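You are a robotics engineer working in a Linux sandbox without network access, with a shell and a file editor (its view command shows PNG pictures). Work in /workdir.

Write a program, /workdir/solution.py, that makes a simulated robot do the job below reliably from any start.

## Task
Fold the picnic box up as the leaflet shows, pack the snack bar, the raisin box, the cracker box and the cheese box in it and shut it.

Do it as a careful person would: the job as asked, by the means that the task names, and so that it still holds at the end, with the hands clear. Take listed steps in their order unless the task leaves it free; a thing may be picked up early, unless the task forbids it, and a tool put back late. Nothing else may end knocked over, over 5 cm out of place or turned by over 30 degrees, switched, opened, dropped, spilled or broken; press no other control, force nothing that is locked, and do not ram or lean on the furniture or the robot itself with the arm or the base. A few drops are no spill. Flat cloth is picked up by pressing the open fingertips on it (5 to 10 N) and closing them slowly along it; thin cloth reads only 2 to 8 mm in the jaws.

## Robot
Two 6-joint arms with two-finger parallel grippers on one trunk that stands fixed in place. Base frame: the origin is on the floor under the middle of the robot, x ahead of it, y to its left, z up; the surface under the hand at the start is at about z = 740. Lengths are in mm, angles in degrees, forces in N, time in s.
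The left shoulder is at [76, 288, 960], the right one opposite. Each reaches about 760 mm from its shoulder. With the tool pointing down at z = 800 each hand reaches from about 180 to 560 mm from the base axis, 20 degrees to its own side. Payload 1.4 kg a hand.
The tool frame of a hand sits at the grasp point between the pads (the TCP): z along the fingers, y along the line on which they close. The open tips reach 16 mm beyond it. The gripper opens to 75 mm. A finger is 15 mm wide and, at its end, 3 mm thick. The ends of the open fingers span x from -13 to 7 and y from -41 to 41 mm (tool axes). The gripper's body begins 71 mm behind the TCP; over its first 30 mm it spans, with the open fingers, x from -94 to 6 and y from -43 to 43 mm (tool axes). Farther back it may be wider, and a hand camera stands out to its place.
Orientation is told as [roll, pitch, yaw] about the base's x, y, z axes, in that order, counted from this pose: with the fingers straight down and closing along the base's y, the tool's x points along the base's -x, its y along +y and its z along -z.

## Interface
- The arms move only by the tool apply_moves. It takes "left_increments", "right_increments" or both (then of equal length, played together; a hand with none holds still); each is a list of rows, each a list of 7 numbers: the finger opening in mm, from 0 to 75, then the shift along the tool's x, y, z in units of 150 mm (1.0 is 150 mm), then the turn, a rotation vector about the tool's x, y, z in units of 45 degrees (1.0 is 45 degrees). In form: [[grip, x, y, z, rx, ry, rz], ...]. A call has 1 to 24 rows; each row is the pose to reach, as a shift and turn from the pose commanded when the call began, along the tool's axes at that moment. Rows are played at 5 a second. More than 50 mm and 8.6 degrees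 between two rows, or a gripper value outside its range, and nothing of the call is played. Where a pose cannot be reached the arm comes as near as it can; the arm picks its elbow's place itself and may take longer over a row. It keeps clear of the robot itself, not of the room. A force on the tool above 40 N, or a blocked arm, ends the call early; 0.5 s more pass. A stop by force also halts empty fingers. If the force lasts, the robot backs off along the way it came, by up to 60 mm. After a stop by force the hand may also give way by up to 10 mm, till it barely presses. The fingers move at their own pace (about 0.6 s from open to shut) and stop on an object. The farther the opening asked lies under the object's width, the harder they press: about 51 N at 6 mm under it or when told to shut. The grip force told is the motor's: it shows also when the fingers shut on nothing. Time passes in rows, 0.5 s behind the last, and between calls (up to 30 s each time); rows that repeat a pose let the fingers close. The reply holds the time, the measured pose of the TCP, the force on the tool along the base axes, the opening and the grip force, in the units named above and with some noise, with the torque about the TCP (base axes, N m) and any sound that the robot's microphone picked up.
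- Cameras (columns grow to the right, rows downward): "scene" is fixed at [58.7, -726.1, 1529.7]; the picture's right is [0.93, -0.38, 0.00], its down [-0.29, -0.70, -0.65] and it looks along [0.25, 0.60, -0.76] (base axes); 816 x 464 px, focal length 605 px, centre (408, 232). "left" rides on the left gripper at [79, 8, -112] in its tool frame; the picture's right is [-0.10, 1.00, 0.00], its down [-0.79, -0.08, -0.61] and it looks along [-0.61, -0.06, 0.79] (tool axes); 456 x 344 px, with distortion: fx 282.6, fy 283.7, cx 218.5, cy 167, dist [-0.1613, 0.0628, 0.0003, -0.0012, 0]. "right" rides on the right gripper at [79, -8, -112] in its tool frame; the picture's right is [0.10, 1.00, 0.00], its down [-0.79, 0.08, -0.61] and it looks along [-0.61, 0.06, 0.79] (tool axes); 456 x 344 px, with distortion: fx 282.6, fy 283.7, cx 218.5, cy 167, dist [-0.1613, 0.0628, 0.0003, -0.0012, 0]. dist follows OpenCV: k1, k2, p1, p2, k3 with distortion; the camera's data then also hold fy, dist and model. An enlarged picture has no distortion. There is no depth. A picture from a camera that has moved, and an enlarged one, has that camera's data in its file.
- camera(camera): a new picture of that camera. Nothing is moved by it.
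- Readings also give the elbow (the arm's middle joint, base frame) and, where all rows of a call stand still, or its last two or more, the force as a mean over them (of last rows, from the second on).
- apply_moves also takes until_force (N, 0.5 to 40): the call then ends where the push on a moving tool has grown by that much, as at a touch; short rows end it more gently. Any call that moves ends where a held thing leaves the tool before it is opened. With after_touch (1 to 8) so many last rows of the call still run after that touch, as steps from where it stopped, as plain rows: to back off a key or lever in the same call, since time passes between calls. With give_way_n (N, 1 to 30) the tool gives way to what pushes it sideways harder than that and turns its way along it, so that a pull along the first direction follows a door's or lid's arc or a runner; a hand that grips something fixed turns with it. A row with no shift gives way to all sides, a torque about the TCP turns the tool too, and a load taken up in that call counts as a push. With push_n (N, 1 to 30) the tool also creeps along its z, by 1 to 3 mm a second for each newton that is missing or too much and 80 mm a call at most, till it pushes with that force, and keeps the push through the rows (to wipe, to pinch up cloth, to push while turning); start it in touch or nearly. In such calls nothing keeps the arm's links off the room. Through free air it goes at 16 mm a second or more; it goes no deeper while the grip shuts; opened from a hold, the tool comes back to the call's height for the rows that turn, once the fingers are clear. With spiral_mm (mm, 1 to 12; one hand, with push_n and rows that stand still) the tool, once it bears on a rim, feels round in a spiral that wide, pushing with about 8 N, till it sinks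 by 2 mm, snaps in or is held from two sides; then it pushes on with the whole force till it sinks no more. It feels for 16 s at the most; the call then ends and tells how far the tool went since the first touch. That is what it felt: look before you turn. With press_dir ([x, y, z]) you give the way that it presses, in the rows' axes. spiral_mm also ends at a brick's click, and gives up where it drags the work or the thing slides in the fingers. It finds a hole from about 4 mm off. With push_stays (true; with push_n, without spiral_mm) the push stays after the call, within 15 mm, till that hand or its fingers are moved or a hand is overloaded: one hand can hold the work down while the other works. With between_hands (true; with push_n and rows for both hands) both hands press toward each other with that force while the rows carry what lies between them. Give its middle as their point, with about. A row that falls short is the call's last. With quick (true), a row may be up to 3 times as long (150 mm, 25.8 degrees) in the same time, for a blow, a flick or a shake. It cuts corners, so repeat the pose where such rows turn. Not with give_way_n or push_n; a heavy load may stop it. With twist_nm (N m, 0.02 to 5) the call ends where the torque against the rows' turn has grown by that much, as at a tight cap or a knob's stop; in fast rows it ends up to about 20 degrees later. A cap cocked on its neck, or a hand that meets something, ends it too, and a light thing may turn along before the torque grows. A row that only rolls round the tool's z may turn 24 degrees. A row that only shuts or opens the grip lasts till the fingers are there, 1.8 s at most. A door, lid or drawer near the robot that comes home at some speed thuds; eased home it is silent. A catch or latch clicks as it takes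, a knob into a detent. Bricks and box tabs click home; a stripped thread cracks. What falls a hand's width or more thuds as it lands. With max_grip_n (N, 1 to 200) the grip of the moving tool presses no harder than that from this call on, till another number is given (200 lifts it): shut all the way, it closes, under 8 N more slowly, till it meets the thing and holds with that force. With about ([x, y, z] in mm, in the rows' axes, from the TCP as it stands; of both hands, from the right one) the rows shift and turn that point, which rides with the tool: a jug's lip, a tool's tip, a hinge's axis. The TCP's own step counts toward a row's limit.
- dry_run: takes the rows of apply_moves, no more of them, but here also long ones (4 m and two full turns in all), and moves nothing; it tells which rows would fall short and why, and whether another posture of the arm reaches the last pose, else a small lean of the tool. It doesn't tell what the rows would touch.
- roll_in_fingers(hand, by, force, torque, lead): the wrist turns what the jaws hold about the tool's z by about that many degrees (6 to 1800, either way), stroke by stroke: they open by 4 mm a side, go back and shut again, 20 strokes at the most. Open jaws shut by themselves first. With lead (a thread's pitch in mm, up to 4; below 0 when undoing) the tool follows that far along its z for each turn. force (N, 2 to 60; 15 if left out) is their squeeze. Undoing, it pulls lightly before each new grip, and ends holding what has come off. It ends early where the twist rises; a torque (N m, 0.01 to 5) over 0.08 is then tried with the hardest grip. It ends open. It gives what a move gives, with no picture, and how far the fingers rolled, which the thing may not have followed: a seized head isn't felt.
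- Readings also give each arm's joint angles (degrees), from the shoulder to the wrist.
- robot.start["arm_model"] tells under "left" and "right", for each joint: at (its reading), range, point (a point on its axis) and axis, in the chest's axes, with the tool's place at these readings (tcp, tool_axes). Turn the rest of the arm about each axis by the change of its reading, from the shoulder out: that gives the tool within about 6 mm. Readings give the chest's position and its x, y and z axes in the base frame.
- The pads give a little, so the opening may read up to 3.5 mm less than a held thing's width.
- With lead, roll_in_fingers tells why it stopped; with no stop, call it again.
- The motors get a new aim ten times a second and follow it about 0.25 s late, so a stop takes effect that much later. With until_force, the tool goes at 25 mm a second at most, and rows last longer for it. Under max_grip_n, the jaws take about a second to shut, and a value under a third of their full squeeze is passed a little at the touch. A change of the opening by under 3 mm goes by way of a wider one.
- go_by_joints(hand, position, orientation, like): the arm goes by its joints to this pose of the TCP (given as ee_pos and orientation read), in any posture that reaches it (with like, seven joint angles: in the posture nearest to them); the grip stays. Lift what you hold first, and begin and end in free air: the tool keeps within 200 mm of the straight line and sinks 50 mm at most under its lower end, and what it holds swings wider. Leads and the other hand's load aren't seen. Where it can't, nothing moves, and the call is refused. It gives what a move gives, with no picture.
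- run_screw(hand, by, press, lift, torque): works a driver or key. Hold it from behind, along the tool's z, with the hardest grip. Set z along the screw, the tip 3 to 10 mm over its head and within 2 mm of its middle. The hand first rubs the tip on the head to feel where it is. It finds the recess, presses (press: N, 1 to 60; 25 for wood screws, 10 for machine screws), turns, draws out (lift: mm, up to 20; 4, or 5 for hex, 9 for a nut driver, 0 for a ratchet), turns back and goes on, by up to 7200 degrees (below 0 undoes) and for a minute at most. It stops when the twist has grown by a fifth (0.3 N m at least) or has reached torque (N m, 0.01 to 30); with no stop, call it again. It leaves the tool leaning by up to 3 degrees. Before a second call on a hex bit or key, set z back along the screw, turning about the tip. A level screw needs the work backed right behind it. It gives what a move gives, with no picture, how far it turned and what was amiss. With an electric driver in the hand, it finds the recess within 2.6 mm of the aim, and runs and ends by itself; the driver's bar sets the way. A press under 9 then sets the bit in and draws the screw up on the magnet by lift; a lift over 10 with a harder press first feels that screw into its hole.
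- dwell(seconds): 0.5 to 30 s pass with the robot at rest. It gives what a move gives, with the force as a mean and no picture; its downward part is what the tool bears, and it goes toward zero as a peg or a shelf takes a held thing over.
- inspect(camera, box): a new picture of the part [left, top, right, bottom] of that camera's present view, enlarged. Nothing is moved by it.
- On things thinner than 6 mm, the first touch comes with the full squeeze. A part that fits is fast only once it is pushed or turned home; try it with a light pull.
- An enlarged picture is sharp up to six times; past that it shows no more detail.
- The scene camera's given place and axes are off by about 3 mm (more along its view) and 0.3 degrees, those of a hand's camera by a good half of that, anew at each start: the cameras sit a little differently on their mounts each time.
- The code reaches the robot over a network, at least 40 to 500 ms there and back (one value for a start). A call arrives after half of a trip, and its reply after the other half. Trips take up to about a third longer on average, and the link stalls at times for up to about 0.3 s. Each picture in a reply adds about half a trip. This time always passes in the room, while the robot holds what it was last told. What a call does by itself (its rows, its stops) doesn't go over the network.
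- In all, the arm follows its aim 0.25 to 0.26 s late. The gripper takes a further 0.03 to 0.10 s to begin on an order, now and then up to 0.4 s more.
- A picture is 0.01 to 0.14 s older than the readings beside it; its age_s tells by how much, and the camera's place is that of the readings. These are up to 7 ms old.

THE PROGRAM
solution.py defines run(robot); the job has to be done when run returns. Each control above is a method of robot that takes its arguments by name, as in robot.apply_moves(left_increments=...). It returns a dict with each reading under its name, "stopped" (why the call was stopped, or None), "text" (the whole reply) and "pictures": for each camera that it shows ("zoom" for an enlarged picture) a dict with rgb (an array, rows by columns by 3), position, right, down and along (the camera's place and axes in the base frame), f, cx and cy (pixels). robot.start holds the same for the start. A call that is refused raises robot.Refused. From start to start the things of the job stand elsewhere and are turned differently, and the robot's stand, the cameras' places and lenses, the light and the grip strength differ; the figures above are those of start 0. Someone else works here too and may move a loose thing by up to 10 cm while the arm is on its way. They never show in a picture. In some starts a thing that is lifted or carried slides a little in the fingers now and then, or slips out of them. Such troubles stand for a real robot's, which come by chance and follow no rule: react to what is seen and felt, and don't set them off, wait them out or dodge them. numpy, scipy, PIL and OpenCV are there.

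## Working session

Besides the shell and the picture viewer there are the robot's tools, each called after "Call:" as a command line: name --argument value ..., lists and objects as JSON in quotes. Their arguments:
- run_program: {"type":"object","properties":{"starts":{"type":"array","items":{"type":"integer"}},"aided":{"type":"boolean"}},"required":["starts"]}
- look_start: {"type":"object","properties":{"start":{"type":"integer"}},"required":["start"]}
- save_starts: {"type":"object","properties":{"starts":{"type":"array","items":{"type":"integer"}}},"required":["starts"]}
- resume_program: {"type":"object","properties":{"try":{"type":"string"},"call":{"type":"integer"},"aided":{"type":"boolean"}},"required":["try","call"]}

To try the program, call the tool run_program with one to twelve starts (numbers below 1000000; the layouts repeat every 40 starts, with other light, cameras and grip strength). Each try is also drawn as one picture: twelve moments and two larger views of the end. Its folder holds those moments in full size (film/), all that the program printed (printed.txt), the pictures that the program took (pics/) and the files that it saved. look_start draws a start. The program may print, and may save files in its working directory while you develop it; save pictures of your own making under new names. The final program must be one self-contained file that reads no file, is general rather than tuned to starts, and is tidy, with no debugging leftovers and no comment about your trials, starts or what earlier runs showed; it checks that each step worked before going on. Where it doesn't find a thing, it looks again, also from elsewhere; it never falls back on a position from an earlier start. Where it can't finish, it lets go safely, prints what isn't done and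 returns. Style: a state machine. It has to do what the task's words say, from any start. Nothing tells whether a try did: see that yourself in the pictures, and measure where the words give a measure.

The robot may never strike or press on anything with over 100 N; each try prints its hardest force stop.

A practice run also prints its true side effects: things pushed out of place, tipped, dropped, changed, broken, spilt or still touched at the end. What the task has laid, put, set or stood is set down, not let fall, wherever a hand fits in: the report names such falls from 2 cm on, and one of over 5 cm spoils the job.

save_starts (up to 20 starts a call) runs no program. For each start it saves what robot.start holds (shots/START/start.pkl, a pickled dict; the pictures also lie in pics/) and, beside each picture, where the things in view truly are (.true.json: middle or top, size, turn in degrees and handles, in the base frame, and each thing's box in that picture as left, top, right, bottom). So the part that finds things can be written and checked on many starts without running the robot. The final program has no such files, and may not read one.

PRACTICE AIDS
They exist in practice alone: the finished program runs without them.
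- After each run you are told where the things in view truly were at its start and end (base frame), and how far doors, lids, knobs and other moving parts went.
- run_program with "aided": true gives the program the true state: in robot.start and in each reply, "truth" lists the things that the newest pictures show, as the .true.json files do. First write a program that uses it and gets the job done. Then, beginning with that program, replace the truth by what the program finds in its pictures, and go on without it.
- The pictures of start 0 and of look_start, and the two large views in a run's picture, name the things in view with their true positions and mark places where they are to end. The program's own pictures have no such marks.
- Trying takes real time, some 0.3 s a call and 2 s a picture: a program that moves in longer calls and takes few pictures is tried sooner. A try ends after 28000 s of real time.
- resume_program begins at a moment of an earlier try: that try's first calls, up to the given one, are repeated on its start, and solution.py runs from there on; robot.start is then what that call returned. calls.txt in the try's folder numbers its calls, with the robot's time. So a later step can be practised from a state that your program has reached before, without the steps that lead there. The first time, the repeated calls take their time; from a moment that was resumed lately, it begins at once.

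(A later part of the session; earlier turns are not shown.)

```bash
cd /workdir; sed -n 288,440p src/job.py
```

```text
    def pry(self, hand, end):
        """Lift the edge of a flat ear by the friction of one finger pad, far enough for it to stay off the table."""
        def at(*args):
            return self.edge_pose(hand, end, *args)

        self.move({hand: [at(0, 18, 30), at(0, 8, 7)]}, 10)
        self.true_up(hand)
        self.touch(hand, at(0, 8))
        self.move({hand: [at(0, 8, 0, 0, 4), at(0, 0, 0, 7, 5), at(0, 0, 0, 7, 5), at(0, 0, 0, 10, 14), at(0, 0, 0, 10, 14)]}, 3)
        self.note("pry in")
        self.move({hand: [at(0, 0, 0, 10, down) for down in (11, 8, 5, 2)] + [at(z, 0, 0, 10) for z in np.linspace(2.5, 48, 19)]})
        self.note("pry top")
        self.move({hand: [at(48), at(48, 20), at(42, 28)]}, 9)

    def pry_up(self, hand, end, place):
        ear = hand.name + (" back ear" if end > 0 else " front ear")
        self.hold(self.other(hand), place, self.edge_pose(hand, end, 0, 18, 35))
        self.measure([self.look(hand)])
        for _ in range(4):
            self.pry(hand, end)
            self.box.folds[ear] = 18
            self.measure([self.look(hand)], ear)
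            if self.box.folds[ear] > 12:
                return
        raise Trouble("the %s does not come off the table" % ear)

    def twist_pose(self, hand, end, angle, fold, lift=0.0, box=None):
        """The fingers on an ear of the back wall (end 1) or the front wall (end -1), with wall and ear at these angles."""
        box = box or self.box
        slant, radius, out = (28, 38, 39) if end > 0 else (35, 42, 35)
        radial, along, _ = ear_axes(box, hand.side, end, angle, fold)
        R = axes(-cos(slant) * along - sin(slant) * radial, -end * radial)
        return tip_at(box.at(end * 66.5, hand.side * 105, BOARD / 2 + lift) + radius * radial + out * along, R)

    def pinch_ear(self, hand, end):
        """Get one finger under a pried ear, and take the ear between the pads."""
        self.twisted = (0, 55 if end > 0 else 42, 0)
        pose = self.twist_pose(hand, end, *self.twisted)
        tip = self.box.local(pose.p + pose.R @ vec(-1.5, 0, 16))

        def lower_finger(out, z, grip):
            return tip_at(self.box.at(tip[0], tip[1] + hand.side * out, z), pose.R, grip, -EZ)

        self.travel({hand: lower_finger(62, 26, 70)})
        self.move({hand: [lower_finger(56, 8, 70)]}, 8)
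        self.true_up(hand)
        self.move({hand: [lower_finger(20, 7, 70), lower_finger(10, 14, 45), lower_finger(3, tip[2] - 3, 16), pose._replace(grip=8)]}, 8)
        self.note("astride")
        self.set_grip(hand, 0)
        self.note("pinched", self.reading[hand.name + "_opening"])

    def twist(self, hand, end, stops, push=0.0):
        """Turn a wall by its ear through stops: the wall's angle, the ear's angle, the box's lift and, if it is to move, its pose."""
        path, last = [], np.r_[self.twisted, self.box.x, self.box.y, self.box.yaw]
        for stop in stops:
            stop = np.r_[stop, last[len(stop):]]
            for row in np.linspace(last, stop, int(abs(stop[0] - last[0]) / 9) + 2)[1:]:
                box = Box(*row[3:], self.box.folds)
                path.append(pushing(self.twist_pose(hand, end, *row[:3], box), push * box.way(-end * sin(row[0]), 0, cos(row[0]))))
            last = stop
        wall = "back" if end > 0 else "front"
        box.folds.update({wall: last[0], "%s %s ear" % (hand.name, wall): last[1]})
        self.box, self.twisted = box, last[:3]
        self.move({hand: path}, 12, 5)
        self.note("twist", last[0], self.reading[hand.name + "_opening"], self.reading[hand.name + "_wrist_torque"])

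    def thumb_pose(self, hand, angle, clear=0.0, force=0.0):
        """The shut fingers on the outside of the back wall, which is folded far over."""
        radial, normal = self.box.way(cos(angle), 0, sin(angle)), self.box.way(sin(angle), 0, -cos(angle))
        point = self.box.at(66.5, hand.side * 50, BOARD / 2) + 50 * radial + (4 + clear) * normal
        return pushing(tip_at(point, tool_axes(self.box, hand.side, 25, 0, 90)), -force * unit(normal + EZ))

    def leave_ear(self, hand):
        pose = hand.pose()._replace(grip=30)
        self.set_grip(hand, 30)
        self.move({hand: [shifted(pose, -45 * pose.R[:, 2]), shifted(pose, -45 * pose.R[:, 2] + 30 * EZ)]})
        self.note("left")

    def raise_back(self):
        self.pry_up(self.worker, 1, (0, 30, 60, 20, 0))
        return "crease_back"

    def crease_back(self):
        hand, holder, s = self.worker, self.other(self.worker), self.worker.side
        self.pinch_ear(hand, 1)
        self.twist(hand, 1, ((40, 46, 0), (62, 30, 0)), push=3)
        self.let_go(holder)
        self.travel({holder: self.rest_pose(holder)})
        self.twist(hand, 1, ((84, 5, 13, 362, -47 * s, 17 * s), (96, -6, 13, 370, -50 * s, 16 * s), (120, -25, 0, 395, -62 * s, 20 * s),
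                             (135, -32, 0, 410, -70 * s, 22 * s), (148, -38, 0)))
        self.travel({holder: self.thumb_pose(holder, 148, 22)})
        self.move({holder: [self.thumb_pose(holder, 148), self.thumb_pose(holder, 152, 0, 10)]}, 7)
        self.note("thumb")
        self.move({holder: [self.thumb_pose(holder, 156, 0, 18)], hand: [self.twist_pose(hand, 1, 158, -42)]})
        self.wait(5)
        self.note("creased")
        self.move({holder: [self.thumb_pose(holder, 150), self.thumb_pose(holder, 148, 30)], hand: [self.twist_pose(hand, 1, 148, -38)] * 2}, 10)
        self.travel({holder: self.rest_pose(holder)})
        self.twist(hand, 1, ((110, -17, 2, 428, -25 * s, 22 * s), (90, -14, 6, 440, 0, 22 * s)))
        self.leave_ear(hand)
        self.worker = holder
        self.locate("back", hand.name + " back ear")
        return "raise_front"

    def raise_front(self):
        self.slide(435, 0, -20 * self.worker.side, ((0, 140, 0), (-25, 140, 0), (-25, 140, 12), (-40, 140, 20)), 26)
        self.pry_up(self.worker, -1, (12, 60, 0, 30, 14))
        return "crease_front"

    def crease_front(self):
        hand, holder = self.worker, self.other(self.worker)
        self.pinch_ear(hand, -1)
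        self.twist(hand, -1, ((40, 36, 0), (90, -4, 0), (115, -17, 0), (130, -22, 0)), push=3)
        self.wait(4)
        self.twist(hand, -1, ((76, -6, 0),))
        self.let_go(holder)
        self.travel({holder: self.rest_pose(holder)})
        self.twist(hand, -1, ((76, -6, 3, 415, 0, 0),))
        self.leave_ear(hand)
        self.locate("front", "back", hand.name + " front ear")
        self.front_rest = self.box.folds["front"]
        return "first_ears"

    def rim_pose(self, hand, angle, grip=0.0, lift=0.0, down=0.0):
        """The fingers astride the top of the front wall, with that wall at this angle."""
        radial, outward = self.box.way(-cos(angle), 0, sin(angle)), self.box.way(0, hand.side, 0)
        R = axes(-cos(28) * radial - sin(28) * outward, outward)
        return pushing(tip_at(self.box.at(-66.5, hand.side * 58, BOARD / 2 + lift) + 38 * radial, R, grip), -down * EZ)

    def take_rim(self, hand, beside):
        """Hold the box by its front wall, while the other hand goes to a pose beside it."""
        pose = self.rim_pose(hand, self.box.folds["front"], 36)
        self.travel({hand: shifted(pose, -48 * pose.R[:, 2]), self.other(hand): beside})
        self.true_up(hand)
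        self.move({hand: [pose]}, 12)
        self.set_grip(hand, 0)
        felt = self.felt_pose(hand)
        self.rim_at = self.box.local(felt.p + 16 * felt.R[:, 2])[1]
        self.box.folds["front"] = max(84, self.box.folds["front"])
        self.move({hand: [self.rim_pose(hand, self.box.folds["front"], down=10)]})
        self.note("rim", self.reading[hand.name + "_opening"])

    def follow_rim(self, hand):
        """Bring the box's pose up to date from the hand that holds its front wall."""
        felt, told = self.felt_pose(hand), self.rim_pose(hand, self.box.folds["front"])
        turn = felt.R[:, 1] * np.sign(felt.R[:, 1] @ self.box.way(1, 0, 0))
        box = Box(self.box.x, self.box.y, np.degrees(np.arctan2(turn[1], turn[0])), self.box.folds)
        grasp = self.box.local(told.p + 16 * told.R[:, 2])
        box.x, box.y = (felt.p + 16 * felt.R[:, 2] - box.way(grasp[0], self.rim_at, 0))[:2]
        self.note("follow", vec(box.x, box.y, box.yaw))
        self.box = box
```

```bash
cd /workdir; cat src/base.py src/model.py src/rig.py
```

```text
import re
from collections import namedtuple

import cv2
import numpy as np
from scipy.spatial.transform import Rotation as Rot

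DOWN = np.diag([-1.0, 1.0, -1.0])
HANDS = ("left", "right")
EX, EY, EZ = np.eye(3)
Pose = namedtuple("Pose", "p R grip push", defaults=[np.zeros(3)])


class Trouble(Exception):
    """A step did not work out."""


def vec(*a):
    return np.array(a, float)


def cos(deg):
    return np.cos(np.radians(deg))


def sin(deg):
    return np.sin(np.radians(deg))


def unit(v):
    return np.asarray(v, float) / np.linalg.norm(v)


def rot(axis, deg):
    return cv2.Rodrigues(unit(axis) * np.radians(deg))[0]


def expm(w):
    return cv2.Rodrigues(np.asarray(w, float))[0]


def logm(R):
    return cv2.Rodrigues(R)[0].ravel()


def axes(z, x):
    """Tool axes with the fingers along z and the camera's side as near to x as can be."""
    z = unit(z)
    x = unit(x - z * (z @ np.asarray(x, float)))
    return np.column_stack([x, np.cross(z, x), z])


class Arm:
    """Kinematics of one arm, in the base frame."""

    def __init__(self, start, hand):
        m = start["arm_model"][hand]
        C, c = np.array(start["chest axes"]).T, np.array(start["chest position"])
        use = [0, 1, 3, 4, 5, 6]
        self.q0 = np.array(m["at"])[use]
        self.lo, self.hi = (np.array(m["range"])[use] + (2, -2)).T
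        self.point = np.array(m["point"])[use] @ C.T + c
        self.axis = np.array([unit(a) for a in np.array(m["axis"])[use] @ C.T])
        self.tcp = C @ m["tcp"] + c
        self.tool = Rot.from_matrix(C @ np.array(m["tool_axes"]).T).as_matrix()

    def chain(self, q):
        R, t, points, dirs = np.eye(3), np.zeros(3), [], []
        for p, a, d in zip(self.point, self.axis, np.radians(q - self.q0)):
            points.append(R @ p + t)
            dirs.append(R @ a)
            R = R @ expm(a * d)
            t = points[-1] - R @ p
        return R @ self.tcp + t, R @ self.tool, np.array(points), np.array(dirs)

    def solve(self, p, R, q=None):
        """Joint angles for a pose, and by how much they miss it (mm and degrees); at a joint's end the turn gives way."""
        q = self.q0.copy() if q is None else q.copy()
        for _ in range(40):
            p1, R1, points, dirs = self.chain(q)
            e = np.r_[p - p1, 40 * cv2.Rodrigues(R @ R1.T)[0].ravel()]
            J = np.vstack([np.cross(dirs, p1 - points).T, 40 * dirs.T])
            d = np.linalg.solve(J.T @ J + 10 * np.eye(6), J.T @ e)
            J[:, ((q <= self.lo) & (d < 0)) | ((q >= self.hi) & (d > 0))] = 0
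            d = np.degrees(np.linalg.solve(J.T @ J + 10 * np.eye(6), J.T @ e))
            if np.abs(d).max() < 0.01:
                break
            q = np.clip(q + d * min(1, 20 / np.abs(d).max()), self.lo, self.hi)
        return q, np.linalg.norm(e[:3]) + np.degrees(np.linalg.norm(e[3:]) / 40)


TABLE = 740.0
BOARD = 3.0


def blank():
    """The panels of the flat blank: name -> (parent, hinge point, outward direction, outline).

    The box frame has u from the front wall to the lid and v to the left, from the middle of the floor."""
    def both_ways(half):
        return half + [(u, -v) for u, v in half[::-1]]

    ear = [(70, 105), (127.2, 105), (124.6, 142), (111.4, 167.2), (70, 167.2)]
    wing = [(132, 96.5), (253.3, 96.5), (234, 151), (187, 151), (164, 138), (145, 123), (134.6, 108)]
    panels = {
        "floor": (None, (0, 0), (1, 0), both_ways([(-66.5, 108.2), (66.5, 108.2)])),
        "front": ("floor", (-66.5, 0), (-1, 0), both_ways([(-129, 105), (-66.5, 105)])),
        "back": ("floor", (66.5, 0), (1, 0), both_ways([(66.5, 105), (129.5, 105)])),
        "lid": ("back", (129.5, 0), (1, 0), both_ways([(129.5, 96.5), (259, 96.5)])),
        "tuck": ("lid", (259, 0), (1, 0), both_ways([(259, 92.5), (297, 92.5), (307, 88), (314, 80), (316.4, 72)])),
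    }
    for side, s in (("left", 1), ("right", -1)):
        for name, parent, v0, outline in (
            ("front ear", "front", 105, [(-u, v) for u, v in ear]),
            ("back ear", "back", 105, ear),
            ("wing", "lid", 96.5, wing),
            ("outer", "floor", 108.2, [(-68, 108.2), (68, 108.2), (68, 171.3), (-68, 171.3)]),
            ("top", side + " outer", 171.3, [(-63.5, 171.3), (63.5, 171.3), (63.5, 178.2), (-63.5, 178.2)]),
            ("inner", side + " top", 178.2, [(-63.4, 178.2), (63.4, 178.2), (60.7, 239), (-60.7, 239)]),
        ):
            panels[side + " " + name] = (parent, (0, s * v0), (0, s), [(u, s * v) for u, v in outline])
    out = {}
    for name, (parent, hinge, way, outline) in panels.items():
        outline = np.array(outline, float)
        if cv2.contourArea(outline.astype(np.float32), oriented=True) < 0:
            outline = outline[::-1]
        out[name] = (parent, vec(*hinge, BOARD / 2), vec(*way, 0), outline)
    return out


PANELS = blank()
NAMES = list(PANELS)


def within(outline, uv, margin=0.0):
    """Which of these points lie in a convex outline, grown by the margin."""
    side = np.roll(outline, -1, 0) - outline
    normal = np.c_[side[:, 1], -side[:, 0]] / np.linalg.norm(side, axis=1)[:, None]
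    return (uv @ normal.T - (outline * normal).sum(1) <= margin).all(1)


def cut_edges():
    """Points along the blank's cut edges: panel number, place and outward normal."""
    rows = []
    for i, name in enumerate(NAMES):
        outline = PANELS[name][3]
        for a, b in zip(outline, np.roll(outline, -1, 0)):
            n = max(1, round(np.linalg.norm(b - a) / 6))
            along = unit(b - a)
            rows += [(i, *(a + (b - a) * (k + 0.5) / n), along[1], -along[0]) for k in range(n)]
    rows = np.array(rows)
    u, v = np.abs(rows[:, 1:3]).T
    free = ~np.any([within(p[3], rows[:, 1:3] + 6 * rows[:, 3:5]) for p in PANELS.values()], 0)
    notch = (rows[:, 1] < -128) & (v < 13)
    tabs = (v > 238) & (u > 19) & (u < 51)
    rows = list(rows[free & ~notch & ~tabs])
    rows += [(NAMES.index("front"), -129 + 10 * np.cos(a), 10 * np.sin(a), -np.cos(a), -np.sin(a)) for a in (-1, -0.5, 0, 0.5, 1)]
    rows = np.array(rows)
    return rows[:, 0].astype(int), rows[:, 1:3], rows[:, 3:5]


EDGE_PANEL, EDGE_AT, EDGE_NORMAL = cut_edges()


class Box:
    """Where the box stands and how far each crease is folded, in degrees."""

    def __init__(self, x, y, yaw, folds=None):
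        self.x, self.y, self.yaw = x, y, yaw
        self.folds = dict(folds or {})

    def copy(self):
        return Box(self.x, self.y, self.yaw, self.folds)

    def way(self, u, v, z):
        return rot(EZ, self.yaw) @ vec(u, v, z)

    def at(self, u, v, z):
        return vec(self.x, self.y, TABLE) + self.way(u, v, z)

    def local(self, p):
        return (p - vec(self.x, self.y, TABLE)) @ rot(EZ, self.yaw)

    def folded(self, folds):
        return Box(self.x, self.y, self.yaw, {**self.folds, **folds})

    def on(self, name, u, v, z=BOARD / 2):
        """Where this point of the flat blank now is on its panel, and the panel's axes."""
        R, t = (part[NAMES.index(name)] for part in self.frames())
        return R @ vec(u, v, z) + t, R

    def frames(self):
        """For each panel the turn and shift that take its flat points to the base frame."""
        out = {None: (rot(EZ, self.yaw), vec(self.x, self.y, TABLE))}
        for name, (parent, hinge, way, _) in PANELS.items():
            R, t = out[parent]
            fold = expm(vec(way[1], -way[0], 0) * np.radians(self.folds.get(name, 0.0)))
            out[name] = (R @ fold, t + R @ (hinge - fold @ hinge))
        return np.array([out[n][0] for n in NAMES]), np.array([out[n][1] for n in NAMES])


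class Rig:
    """Moves the two hands and takes pictures, in true poses, and knows what is in the way."""

    MARGINS = vec(18, 14, 45, 60, 14, 25)

    def __init__(self, robot):
        self.robot, self.reading = robot, robot.start
        self.hands = [Hand(robot.start, name) for name in HANDS]
        self.scene_error = np.zeros(6)
        self.box, self.snacks, self.leaflet = None, {}, None
        self.clicks = 0

    def other(self, hand):
        return self.hands[hand is self.hands[0]]

    def play(self, rows, **options):
        """Play rows of (joint angles, opening) for each hand; False if the robot stopped on the way.

        Card that slips from between the fingers is no reason to stop."""
        for _ in range(40):
            count = max(len(r) for r in rows.values())
            size = int(np.ceil(count / np.ceil(count / 24)))
            rows = {hand: r + r[-1:] * (count - len(r)) for hand, r in rows.items()}
            self.reading = self.robot.apply_moves(**{hand.name + "_increments": hand.increments(r[:size]) for hand, r in rows.items()}, **options)
            self.clicks += str(self.reading.get("heard")).count("click")
            stopped = self.reading["stopped"] or ""
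            if stopped or any("out of reach" in key for key in self.reading):
                still = {hand: (hand.q, hand.goal) for hand in self.hands if stopped and hand not in rows}
                for hand in [*rows, *still]:
                    self.take_reading(hand)
                row = re.search(r"row (\d+).*left the tool", stopped)
                if not row or any(len(hand.load) for hand in rows):
                    return False
                for hand, (q, goal) in still.items():
                    self.play({hand: self.joint_rows(hand, [(hand.q, hand.grip), (q, hand.grip)])})
                    hand.goal = goal
                row = min(int(row[1]), size) - 1
                rows = {hand: self.joint_rows(hand, [(hand.q, r[row][1]), r[row]]) + r[row + 1:] for hand, r in rows.items()}
            elif size == count:
                return True
            else:
                rows = {hand: r[size:] for hand, r in rows.items()}
        return False

    def take_reading(self, hand):
        hand.q = hand.arm.solve(*read_pose(self.reading, hand.name), hand.q)[0]
        hand.aim, hand.goal = hand.arm.chain(hand.q)[:2], None

    def joint_rows(self, hand, stops, step=44, turn=8.2):
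        """Rows that lead by straight lines of the joints through these (joint angles, opening)."""
        rows = []
        for (q0, g0), (q1, g1) in zip(stops, stops[1:]):
            poses = [hand.arm.chain(q0 + (q1 - q0) * k)[:2] for k in np.linspace(0, 1, 5)]
            need = max(max(np.linalg.norm(b[0] - a[0]) / step, np.degrees(np.linalg.norm(logm(a[1].T @ b[1]))) / turn)
                       for a, b in zip(poses, poses[1:]))
            n = max(1, int(np.ceil(4 * need)))
            rows += [(q0 + (q1 - q0) * k / n, g0 + (g1 - g0) * k / n) for k in range(1, n + 1)]
        return rows

    def move(self, paths, step=20.0, turn=6.0, **options):
        """Lead each hand by straight lines through its poses, all in step."""
        stops = {hand: [(hand.q, hand.grip)] for hand in paths}
        legs = [list(zip([hand.pose()] + path, path)) for hand, path in paths.items()]
        for pairs in zip(*legs):
            need = max(max(np.linalg.norm(b.p - a.p) / step, np.degrees(np.linalg.norm(logm(a.R.T @ b.R))) / turn,
                           np.linalg.norm((b.push - a.push) * vec(1, 1, 0.4)) / 2.5) for a, b in pairs)
            n = max(1, int(np.ceil(need - 0.01)))
            for hand, (a, b) in zip(paths, pairs):
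                for k in np.arange(1, n + 1) / n:
                    q = hand.command(a.p + (b.p - a.p) * k, a.R @ expm(logm(a.R.T @ b.R) * k), stops[hand][-1][0])[2]
                    stops[hand].append((q + hand.strain(q, a.push + (b.push - a.push) * k), a.grip + (b.grip - a.grip) * k))
        done = self.play({hand: self.joint_rows(hand, s) for hand, s in stops.items()}, **options)
        for hand, path in paths.items():
            hand.goal = path[-1] if done else None
        return done

    def felt_pose(self, hand):
        """The true pose of the hand by its last reading."""
        return Pose(*hand.true_pose(*read_pose(self.reading, hand.name), hand.q), self.reading[hand.name + "_opening"])

    def force(self, hand):
        return np.array(self.reading[hand.name + "_wrist_force"])

    def lag(self, hand):
        """How far the hand is from where it is told to be."""
        return read_pose(self.reading, hand.name)[0] - hand.aim[0]

    def true_up(self, hand):
        """In free air: make up for what the hand has fallen short of its command."""
        if np.linalg.norm(self.lag(hand)) > 3.5:
            goal = hand.q, hand.grip
            self.take_reading(hand)
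            self.play({hand: self.joint_rows(hand, [(hand.q, hand.grip), goal])})

    def set_grip(self, hand, grip, **options):
        return self.play({hand: [(hand.q, grip)] * 2}, **options)

    def wait(self, seconds):
        self.reading = self.robot.dwell(seconds=seconds)

    def room(self, hand, q, grip, others=None):
        """The arm's distances from table, box, stand, other arm, snacks and leaflet."""
        balls = hand.balls(q, grip)
        out = np.full(6, 500.0)
        out[0] = (balls[:, 2] - balls[:, 3]).min() - TABLE
        out[2] = stand_gap(balls[4:])
        out[3] = gap(balls, self.other(hand).balls() if others is None else others)
        if self.box is not None:
            out[1] = card_gaps(balls[6:], self.box).min()
        if self.snacks:
            out[4] = gap(balls, np.vstack([snack.balls() for snack in self.snacks.values()]))
        if self.leaflet is not None:
            out[5] = gap(balls, self.leaflet)
        return out

    def reach(self, hand, pose, miss=1.5):
        """Joint angles for a pose, or None if the arm can't take it."""
        q, off = hand.command(pose.p, pose.R, hand.arm.q0)[2:]
        return q if off <= miss else None

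    def plan(self, hand, pose):
        """Rows that take the hand through free air to a pose, or None."""
        here, start = hand.pose(), (hand.q, hand.grip)
        goal = (hand.command(pose.p, pose.R, hand.arm.q0)[2], pose.grip)
        others = self.other(hand).balls()
        least = np.minimum(self.MARGINS, np.minimum(self.room(hand, *start, others), self.room(hand, *goal, others)) - 2)

        def aside(a, shift):
            return hand.command(a.p + shift, a.R, hand.arm.q0)[2], a.grip

        def free(a, b):
            n = int(np.abs(b[0] - a[0]).max() / 2.5) + 2
            shares = sorted(np.arange(1, n + 1) / n, key=lambda k: abs(k - 0.5))
            return all((self.room(hand, a[0] + (b[0] - a[0]) * k, a[1] + (b[1] - a[1]) * k, others) >= least).all() for k in shares)

        shifts = [vec(x, hand.side * y, z) for x, y, z in ((0, 0, 45), (0, 45, 45), (0, 0, 100), (-50, 60, 80), (0, 130, 90), (-60, 0, 170), (0, 200, 160))]
        leave = [start] + [s for s in (aside(here, d) for d in shifts + [-70 * here.R[:, 2]]) if free(start, s)]
        enter = [goal] + [s for s in (aside(pose, d) for d in shifts + [-70 * pose.R[:, 2]]) if free(s, goal)]
        home = (hand.command(*self.rest_pose(hand)[:2], hand.arm.q0)[2], pose.grip)
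        ways = [[start, a] + via + [b, goal] for a in leave for b in enter for via in ([], [home])]
        for way in sorted(ways, key=lambda w: sum(np.abs(b[0] - a[0]).max() for a, b in zip(w, w[1:]))):
            if all(free(a, b) for a, b in zip(way[1:-2], way[2:-1])):
                return self.joint_rows(hand, way[:1] + [b for a, b in zip(way, way[1:]) if b is not a])
        return None

    def rest_pose(self, hand, grip=None):
        return Pose(vec(310, hand.side * 460, 900), axes(-EZ, vec(-1, hand.side * 0.3, 0)), hand.grip if grip is None else grip)

    def travel(self, goals, **options):
        """Take hands through free air to their poses: together if they keep clear of each other, else in turn."""
        plans = {hand: self.plan(hand, pose) for hand, pose in goals.items()}
        if len(plans) == 2:
            (a, rows_a), (b, rows_b) = plans.items()
            if not (rows_a and rows_b) or any(
                    gap(a.balls(*rows_a[min(i, len(rows_a) - 1)]), b.balls(*rows_b[min(i, len(rows_b) - 1)])) < self.MARGINS[3]
                    for i in range(max(len(rows_a), len(rows_b)))):
                for hand in sorted(goals, key=lambda h: -gap(h.balls(self.reach(h, goals[h], 50)), self.other(h).balls())):
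                    self.travel({hand: goals[hand]}, **options)
                return
        if not all(plans.values()):
            raise Trouble("no free way for the %s hand" % next(iter(plans)).name)
        if not self.play(plans, **options):
            raise Trouble("a hand was stopped on its way")

    def look(self, hand, true=True):
        """A picture of a hand's camera, or of the scene camera for None."""
        name = hand.name if hand else "scene"
        picture = self.robot.camera(camera=name)["pictures"][name]
        if hand is None:
            view = View(picture)
            if true:
                view.R, view.p = view.R @ expm(np.radians(self.scene_error[3:])).T, view.p + self.scene_error[:3]
            return view
        hand.cast = hand.cast or colour_cast(picture["rgb"])
        view = View(picture, hand.cast)
        if true:
            view.R, view.p = hand.camera(hand.reading_of(view))
        return view
```

```bash
cd /workdir; cat src/hand.py src/geo.py src/snack.py src/dev.py mk.py
```

```text
def read_pose(reading, name):
    turn = Rot.from_euler("xyz", reading[name + "_orientation"], degrees=True).as_matrix()
    return np.array(reading[name + "_ee_pos"], float), turn @ DOWN


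def find_tip(view, px):
    """The apex of a dark fingertip near this pixel, or None."""
    x, y = np.round(px).astype(int)
    patch = cv2.resize(view.light[y - 16:y + 20, x - 18:x + 18], None, fx=4, fy=4)
    finger, ground = np.percentile(patch[100:], 10), np.percentile(patch[:60], 25)
    if ground < 1.5 * finger + 5:
        return None
    labels = cv2.connectedComponents((patch < (finger + ground) / 2).astype(np.uint8))[1]
    mask = labels == np.bincount(labels[-1], minlength=2)[1:].argmax() + 1
    top = np.argmax(mask.sum(1) >= 12)
    if not 4 <= top < 100 or mask[top + 12].sum() > 48:
        return None
    return vec(x - 18, y - 16) + (vec(np.nonzero(mask[top:top + 10])[1].mean(), top) - 1.5) / 4


class Hand:
    """One arm with its gripper and camera, and what is known of the errors of its readings.

    The errors are: offsets of the six joints, a shift of the base, the sag of three joints, and the camera's seat."""

    SPREAD = vec(0.7, 0.7, 0.7, 3, 3, 3, 15, 5, 4, 0.4, 0.5, 0.5, 1.5, 1.5, 1.5, 0.25, 0.25, 0.25)
    STIFFNESS = vec(220, 280, 180, 25, 17, 7)

    def __init__(self, start, name):
        self.name, self.side = name, 1 if name == "left" else -1
        self.arm = Arm(start, name)
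        self.errors = np.zeros(len(self.SPREAD))
        self.aim = read_pose(start, name)
        self.q = self.arm.solve(*self.aim)[0]
        self.grip, self.goal, self.load = start[name + "_opening"], None, np.zeros((0, 4))
        view = View(start["pictures"][name])
        self.eye, self.eye_axes = (view.p - self.aim[0]) @ self.aim[1], view.R @ self.aim[1]
        self.cast = colour_cast(view.rgb)

    def true_pose(self, p, R, q, errors=None):
        """Where the tool truly is when it reads p and R, at the joint angles q."""
        e = self.errors if errors is None else errors
        p0, R0, points, dirs = self.arm.chain(q)
        masses = np.array([(points[1] + points[2]) / 2, (points[2] + points[3]) / 2, points[4], p0 + R0 @ vec(-43, 0, -130)])
        share = vec(1.4, 1.0, 0.45, 0.9) * (np.arange(6)[:, None] < vec(2, 3, 4, 6))
        lever = share @ masses - share.sum(1)[:, None] * points
        torque = 0.0098 * (lever[:, 0] * dirs[:, 1] - lever[:, 1] * dirs[:, 0])
        dq = e[:6] + vec(0, 0, 0, 0.2, 0.15, 0.2) * np.tanh(torque / 0.05)
        dq[1:4] += (e[9:12] + vec(0.2, 1.2, 0.3)) * torque[1:4] / vec(8, 5, 1.5)
        p1, R1 = self.arm.chain(q + dq)[:2]
        return p + p1 - p0 + e[6:9], R1 @ R0.T @ R

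    def command(self, p, R, q):
        """The pose to ask for so that the tool truly comes to p and R, its joint angles, and by how much they miss."""
        pc, Rc = p, R
        for _ in range(3):
            q, miss = self.arm.solve(pc, Rc, q)
            pt, Rt = self.true_pose(pc, Rc, q)
            pc, Rc = pc + p - pt, R @ Rt.T @ Rc
        return pc, Rot.from_matrix(Rc).as_matrix(), q, miss

    def pose(self):
        """The true pose that the hand is told to keep."""
        return self.goal or Pose(*self.true_pose(*self.aim, self.q), self.grip)

    def increments(self, rows):
        """The robot's rows for these rows of (joint angles, opening), whose last becomes the hand's aim."""
        (p0, R0), self.goal, out = self.aim, None, []
        for self.q, self.grip in rows:
            self.aim = p, R = self.arm.chain(self.q)[:2]
            out.append(np.r_[np.clip(self.grip, 0, 75), (p - p0) @ R0 / 150, np.degrees(logm(R0.T @ R)) / 45].tolist())
        return out

    def strain(self, q, force):
        """By how much the joints must be told to go on for the fingertips to push with this force."""
        p, R, points, dirs = self.arm.chain(q)
        return np.degrees(np.cross(dirs, p + 16 * R[:, 2] - points) @ force / 1000 / self.STIFFNESS)

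    def balls(self, q=None, grip=None):
        q = self.q if q is None else q
        balls = arm_balls(self.arm, q + self.errors[:6], self.name, self.grip if grip is None else grip, self.load)
        return balls + np.r_[self.errors[6:9] - 3 * EZ, 0]

    def reading_of(self, view):
        R = view.R.T @ self.eye_axes
        p = view.p - R @ self.eye
        return p, R, self.arm.solve(p, R, self.q)[0]

    def tip_pixels(self, view, errors):
        """Where the tips of the open fingers are to be seen."""
        tips = np.array([(4.7, -39.85, 16), (4.7, 39.85, 16)])
        return view.project(tips, self.eye_axes @ expm(np.radians(errors[15:18])), self.eye + errors[12:15])[0]

    def tips_in(self, views):
        """Where the tips of the open fingers are seen, or None."""
        found = [[find_tip(view, px) for px in self.tip_pixels(view, 0 * self.errors)] for view in views]
        found = [pair for pair in found if all(px is not None for px in pair)]
        return np.median(found, 0) if len(found) > 1 else None

    def camera(self, reading, errors=None):
        """The true axes and place of the hand's camera at this reading."""
        e = self.errors if errors is None else errors
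        p, R = self.true_pose(*reading, e)
        return self.eye_axes @ expm(np.radians(e[15:18])) @ R.T, p + R @ (self.eye + e[12:15])


def calibrate(sightings, hands, box):
    """Find both arms' errors and the box's pose from where the cameras saw themselves to be.

    A sighting is (hand or None for the scene camera, reading, view, shift and turn, weight).
    Gives the box, the scene camera's shift and turn, and the worst disagreement left."""
    n = len(Hand.SPREAD)
    spread = np.r_[Hand.SPREAD, Hand.SPREAD, 4, 4, 4, 0.3, 0.3, 0.3, 30, 30, 10]
    jitter = np.diag(vec(0.6, 0.6, 0.6, 0.2, 0.2, 0.2) ** 2)
    views = [[s[2] for s in sightings if s[0] is hand] for hand in hands]
    tips = [hand.tips_in(seen) for hand, seen in zip(hands, views)]
    roots = [np.linalg.cholesky(np.linalg.inv(np.linalg.inv(s[4]) + jitter)).T for s in sightings]

    def errors(x):
        turn, centre, out = rot(EZ, x[-1]), box.at(0, 0, 0), []
        for (hand, reading, view, moved, _), root in zip(sightings, roots):
            if hand is None:
                R, p = view.R @ expm(np.radians(x[2 * n + 3:2 * n + 6])).T, view.p + x[2 * n:2 * n + 3]
            else:
                R, p = hand.camera(reading, x[hands.index(hand) * n:][:n])
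            R, p = R @ turn, centre + turn.T @ (p - centre - vec(x[-3], x[-2], 0))
            model = np.r_[p + 150 * R[2] - view.p - 150 * view.R[2], np.degrees(cv2.Rodrigues(R.T @ view.R)[0].ravel())]
            out.append(root @ (model - moved))
        for i, hand in enumerate(hands):
            if tips[i] is not None:
                out.append((hand.tip_pixels(views[i][0], x[i * n:][:n]) - tips[i]).ravel() / 0.7)
        return np.concatenate(out)

    x = settle(errors, np.zeros(len(spread)), spread, 50, 2)[0]
    x = settle(errors, x, spread, 3, 2)[0]
    for i, hand in enumerate(hands):
        hand.errors = x[i * n:][:n]
    return Box(box.x + x[-3], box.y + x[-2], box.yaw + x[-1]), x[2 * n:2 * n + 6], np.abs(errors(x)).max()


def hand_points(hand, grip):
    """Balls (x, y, z, radius) that cover a gripper, in its tool frame."""
    out = [(-43, 0, z, 31) for z in (-110, -135, -160)]
    out += [(79, 8 if hand == "left" else -8, -112, 20), (45, 0, -115, 8), (15, 0, -118, 8), (-80, 0, -100, 18)]
    out += [(x, y, -80, 11) for x in (-84, -55, -28, -3) for y in (-35, 0, 35)]
    for s in (-1, 1):
        for x, y, z, r in ((-1, 1, 13, 3), (0, 2, 2, 4), (-13, 2, 2, 4), (-2, 5, -15, 6), (-29, 5, -15, 6), (-4, 9, -35, 9),
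                           (-25, 9, -35, 9), (-45, 9, -35, 9), (-7, 14, -58, 12), (-35, 14, -58, 12), (-62, 14, -58, 12), (-88, 14, -62, 11)):
            out.append((x, s * (y + grip / 2), z, r))
    return np.array(out, float)


def arm_balls(arm, q, hand, grip, load):
    """Balls (x, y, z, radius) that cover a whole arm at these joint angles, and the load in its fingers."""
    p, R, P, D = arm.chain(q)
    shoulder, elbow, wrist = P[1], P[2], P[3]
    along = unit(wrist - elbow)
    knee = elbow + 14 * along + 58 * np.cross(along, D[2])
    out = [np.r_[shoulder + (elbow - shoulder) * t, 36] for t in (0.2, 0.4, 0.6, 0.8)]
    out += [np.r_[elbow, 50], np.r_[knee, 45], np.r_[wrist, 44]]
    out += [np.r_[knee + (wrist - knee) * t, 35] for t in (0.2, 0.4, 0.6, 0.8)]
    centre = p + R @ vec(-43, 0, -167)
    out += [np.r_[P[4] + unit(P[4] - centre) * d, 35] for d in (0, 25)] + [np.r_[(wrist + P[4]) / 2, 36]]
    h = np.vstack([hand_points(hand, grip), load])
    return np.vstack([out, np.column_stack([h[:, :3] @ R.T + p, h[:, 3]])])


def gap(a, b):
    return (np.linalg.norm(a[:, None, :3] - b[None, :, :3], axis=2) - a[:, None, 3] - b[None, :, 3]).min()


def stand_gap(balls):
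    """Distance of these balls from the robot's own platform and mast."""
    d = np.maximum(np.abs(balls[:, :3] - vec(35, 0, 835)) - vec(120, 445, 27), 0)
    mast = np.hypot(balls[:, 0] + 40, balls[:, 1]) - 45
    return (np.minimum(np.linalg.norm(d, axis=1), mast) - balls[:, 3]).min()


def card_gaps(balls, box):
    """Distance of these balls from each panel."""
    out = []
    for R, t, name in zip(*box.frames(), NAMES):
        outline, c = PANELS[name][3], (balls[:, :3] - t) @ R
        side = np.roll(outline, -1, 0) - outline
        normal = np.c_[side[:, 1], -side[:, 0]] / np.linalg.norm(side, axis=1)[:, None]
        beside = np.maximum((c[:, :2] @ normal.T - (outline * normal).sum(1)).max(1), 0)
        out.append((np.hypot(beside, np.maximum(np.abs(c[:, 2] - BOARD / 2) - BOARD / 2, 0)) - balls[:, 3]).min())
    return np.array(out)


SNACKS = {"snack bar": (125, 34, 21), "cheese box": (46, 20, 50), "cracker box": (52, 22, 56), "raisin box": (42, 19, 56)}


class Snack:
    """A snack as a block: its middle, its turn, its length, width and height as it lies, and the level under it."""

    def __init__(self, name, x, y, yaw, size=None, level=TABLE):
        self.name, self.x, self.y, self.yaw, self.level = name, x, y, yaw, level
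        self.size = vec(*(SNACKS[name] if size is None else size))

    def put(self, x, y, yaw, level=TABLE):
        return Snack(self.name, x, y, yaw, self.size, level)

    def points(self, local):
        return local @ rot(EZ, self.yaw).T + vec(self.x, self.y, self.level + self.size[2] / 2)

    def balls(self):
        radius = self.size.min() / 2
        grid = np.meshgrid(*[np.linspace(radius - half, half - radius, int(np.ceil(half / radius * 1.5 - 0.5))) for half in self.size / 2])
        centres = self.points(np.column_stack([g.ravel() for g in grid]))
        return np.c_[centres, np.full(len(centres), radius + 2)]

    def width(self, turn):
        """Its width between fingers that point along this turn from its length."""
        return self.size[1 - round(turn / 90) % 2]

    def grasp(self, turn, lean, near, grip):
        """The fingers astride it, with the wrist leaning toward this turn from its length and nearer to that end by so much."""
        heading = rot(EZ, self.yaw + turn) @ EX
        R = axes(-cos(lean) * EZ - sin(lean) * heading, heading)
        pads = vec(self.x, self.y, self.level + max(15.5, self.size[2] - 22)) + near * heading
        return Pose(pads - 4 * R[:, 2], R, min(75.0, self.width(turn) + grip))


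# ---------------- development harness
import pickle, base64, zlib, time
TN = {'front wall': 'front', 'back wall': 'back', 'lid': 'lid', 'tuck flap': 'tuck', 'lid flap': 'tuck'}
for s_ in HANDS:
    TN.update({s_ + ' outer wall': s_ + ' outer', s_ + ' wall top': s_ + ' top', s_ + ' inner wall': s_ + ' inner', s_ + ' front ear': s_ + ' front ear', s_ + ' back ear': s_ + ' back ear', s_ + ' lid wing': s_ + ' wing'})
def short(n): return ''.join(w[0] for w in n.split()).upper() if ' ' in n else n[:2]
ABORT = True
class Counted:
    def __init__(s, robot, n): s.robot, s.n, s.start, s.Refused, s.log, s.truth = robot, n, robot.start, robot.Refused, [], robot.start.get('truth', [])
    def __getattr__(s, name):
        def call(**kw):
            r = getattr(s.robot, name)(**kw); s.n += 1; s.truth = r.get('truth', s.truth)
            s.log.append((s.n, name, {k: v for k, v in r.items() if k not in ('pictures', 'arm_model')}, [h.q.copy() for h in s.job.hands]))
            odd = [str(v)[:90] for k, v in r.items() if v and (k == 'stopped' or 'out of reach' in k or 'sound' in k or 'heard' in k)]
            if odd: print('   !', s.n, *odd)
            if r.get('stopped') and ABORT and 'left the tool' not in r['stopped']: s.job.note('stopped'); raise Trouble('dev abort')
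            return r
        return call
def overlay(v, B, k=1):
    im = cv2.resize(v.rgb[:, :, ::-1], None, fx=k, fy=k, interpolation=cv2.INTER_CUBIC).copy(); Rs, ts = B.frames()
    for i, n in enumerate(NAMES):
        o = PANELS[n][3]; P = np.vstack([np.linspace(a, b, 8) for a, b in zip(o, np.roll(o, -1, 0))]); px, ok = v.project(np.c_[P, np.full(len(P), 1.5)] @ Rs[i].T + ts[i])
        q = np.round(((px + .5) * k - .5) * 16).astype(np.int32)
        for j in range(len(q) - 1):
            if ok[j] and ok[j + 1]: cv2.line(im, tuple(map(int, q[j])), tuple(map(int, q[j + 1])), (0, 0, 255), 1, cv2.LINE_AA, 4)
    return im
class Dev(Job):
    def note(self, *words, views=(), box=None, shot=None):
        R = self.robot; T = {t['name']: t for t in R.truth}; out = [R.n, *[round(float(w), 1) if isinstance(w, (float, np.floating)) else w.round(1).tolist() if isinstance(w, np.ndarray) else w for w in words]]
        if box is not None:
            out = out[:3] + ['est', round(box.x, 1), round(box.y, 1), round(box.yaw, 1), {short(k): round(float(a)) for k, a in box.folds.items() if k in words[2]}, 'sd', [float(x) for x in words[2].values()]]
            for i, v in enumerate(views): cv2.imwrite('z%03d%s.png' % (R.n, 'abcd'[i]), overlay(v, box))
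            pickle.dump(([(v.rgb, v.R, v.p, v.f, v.centre, v.dist) for v in views], vars(self.box), vars(box), R.truth), open('m%03d.pkl' % R.n, 'wb'))
        elif self.box is not None:
            h = self.worker; p, Rm = h.true_pose(*read_pose(self.reading, h.name), h.q); g = h.pose()
            out += ['tip', self.box.local(p + Rm @ vec(-1.5, 0, 16)).round().astype(int).tolist(), 'd', ((p + 16 * Rm[:, 2] - g.p - 16 * g.R[:, 2]) @ rot(EZ, self.box.yaw)).round().astype(int).tolist(), 'a', int(np.degrees(np.linalg.norm(logm(Rm.T @ g.R)))), 'F', [int(x) for x in self.reading[h.name + '_wrist_force']], 'H', int(self.reading[self.other(h).name + '_wrist_force'][2])]
        if 'picnic box' in T:
            b = T['picnic box']; out += ['|', int(b['centre'][0]), int(b['centre'][1]), int(b['yaw'] + 90), *(['tilt', b['tilt']] if b['tilt'] else [])]
            out += [' '.join('%s%d' % (short(TN.get(n[11:], n)), round(t['now'])) for n, t in T.items() if 'now' in t and abs(t['now']) > 1.9)]
        print(*out)
    def tab(self, hand, *w):
        T = {t['name'][11:]: t.get('now') for t in self.robot.truth}; o, t, i = (T.get(hand.name + n, 0) for n in (' outer wall', ' wall top', ' inner wall'))
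        p = vec(108.2, 1.5) + 63.1 * vec(cos(o), sin(o)) + 6.9 * vec(cos(o + t), sin(o + t)) + 63.8 * vec(cos(o + t + i), sin(o + t + i))
        print(self.robot.n, 'tab', *w, o, t, i, p.round(1), 'open', self.reading[hand.name + '_opening'], self.reading[hand.name + '_finger_force'], [int(x) for x in self.reading[hand.name + '_wrist_force']])
    def true_snacks(self):
        for t in self.robot.truth:
            if t['name'] in SNACKS: self.snacks[t['name']] = Snack(t['name'], *t['centre'][:2], t['yaw'], t['size'])
    def find_snacks(self):
        self.travel({h: self.rest_pose(h, 75.0) for h in self.hands}); self.look(None); self.true_snacks()
        if len(self.snacks) < 4: self.look(self.hands[0]); self.true_snacks()
        print('snacks', {n[:4]: (int(s.x), int(s.y), int(s.yaw)) for n, s in self.snacks.items()})
    def raise_front(self):
        if not self.snacks:
            w = self.worker; self.clear_table(); self.worker = w
        return super().raise_front()
    def zoom(self, w=110, at=(0, 0, 40)):
        px = View(self.scene_picture).project(self.box.at(*at)[None])[0][0]
        r = self.robot.inspect(camera='scene', box=[int(max(0, px[0] - w)), int(max(0, px[1] - w * .57)), int(min(816, px[0] + w)), int(min(464, px[1] + w * .57))])
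        cv2.imwrite('z%03ds.png' % self.robot.n, r['pictures']['zoom']['rgb'][:, :, ::-1])
    def tipshot(self, hand):
        r = self.robot.inspect(camera=hand.name, box=[150, 75, 302, 189])
        cv2.imwrite('z%03dt.png' % self.robot.n, r['pictures']['zoom']['rgb'][:, :, ::-1])
def pack(o):
    if isinstance(o, dict): return {k: pack(v) for k, v in o.items()}
    if isinstance(o, list): return [pack(v) for v in o]
    if isinstance(o, Pose): return ('POSE', tuple(o))
    if type(o).__name__ in ('Hand', 'Arm', 'Box', 'Snack'): return ('OBJ', type(o).__name__, pack(vars(o)))
    return o
def unpack(o):
    if isinstance(o, dict): return {k: unpack(v) for k, v in o.items()}
    if isinstance(o, list): return [unpack(v) for v in o]
    if isinstance(o, tuple) and len(o) == 2 and isinstance(o[0], str) and o[0] == 'POSE': return Pose(*o[1])
    if isinstance(o, tuple) and len(o) == 3 and isinstance(o[0], str) and o[0] == 'OBJ':
        x = object.__new__(globals()[o[1]]); vars(x).update(unpack(o[2])); return x
    return o
def run(robot):
    if SNAP:
        n, state, d = pickle.loads(zlib.decompress(base64.b64decode(SNAP))); job = object.__new__(Dev); vars(job).update(unpack(d))
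        job.robot = Counted(robot, n); job.worker = job.hands[job.worker]; state = FIRST or state
    else:
        job = Dev(Counted(robot, 0)); state = 'survey'; job.scene_picture = dict(robot.start['pictures']['scene'], rgb=np.zeros((464, 816, 3), np.uint8))
    job.robot.job = job; vars(job).setdefault('clicks', 0)
    for h in job.hands: vars(h).setdefault('goal', None); vars(h).setdefault('load', np.zeros((0, 4)))
    try:
        while True:
            d = {k: v for k, v in vars(job).items() if k != 'robot'}; d['worker'] = job.hands.index(job.worker); d['reading'] = {k: v for k, v in job.reading.items() if k not in ('pictures', 'truth', 'text')}
            open('snap_%s_%d.txt' % (state, job.robot.n), 'w').write(base64.b64encode(zlib.compress(pickle.dumps((job.robot.n, state, pack(d))))).decode())
            print('==', state, job.robot.n, 't', job.reading.get('time_s'))
            if state in ('done', LAST): break
            state = getattr(job, state)()
    except Trouble as e:
        print('TROUBLE', e)
    finally:
        pickle.dump(job.robot.log, open('log.pkl', 'wb'))
"""mk.py [LAST] [snapfile [FIRST]]: build a development solution.py"""
import sys,os
a=sys.argv[1:]+['']*3
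src=''.join(open(f'/workdir/src/{n}.py').read() for n in('base','model','geo','view','hand','snack','rig','job') if os.path.exists(f'/workdir/src/{n}.py'))
src+=f"\nLAST={a[0]!r}\nFIRST={a[2]!r}\nSNAP={open(a[1]).read() if a[1] else ''!r}\n"+open('/workdir/src/dev.py').read()
if a[2].startswith('exp'): src+='\n'+open('/workdir/src/exp.py').read()
open('/workdir/solution.py','w').write(src)
```

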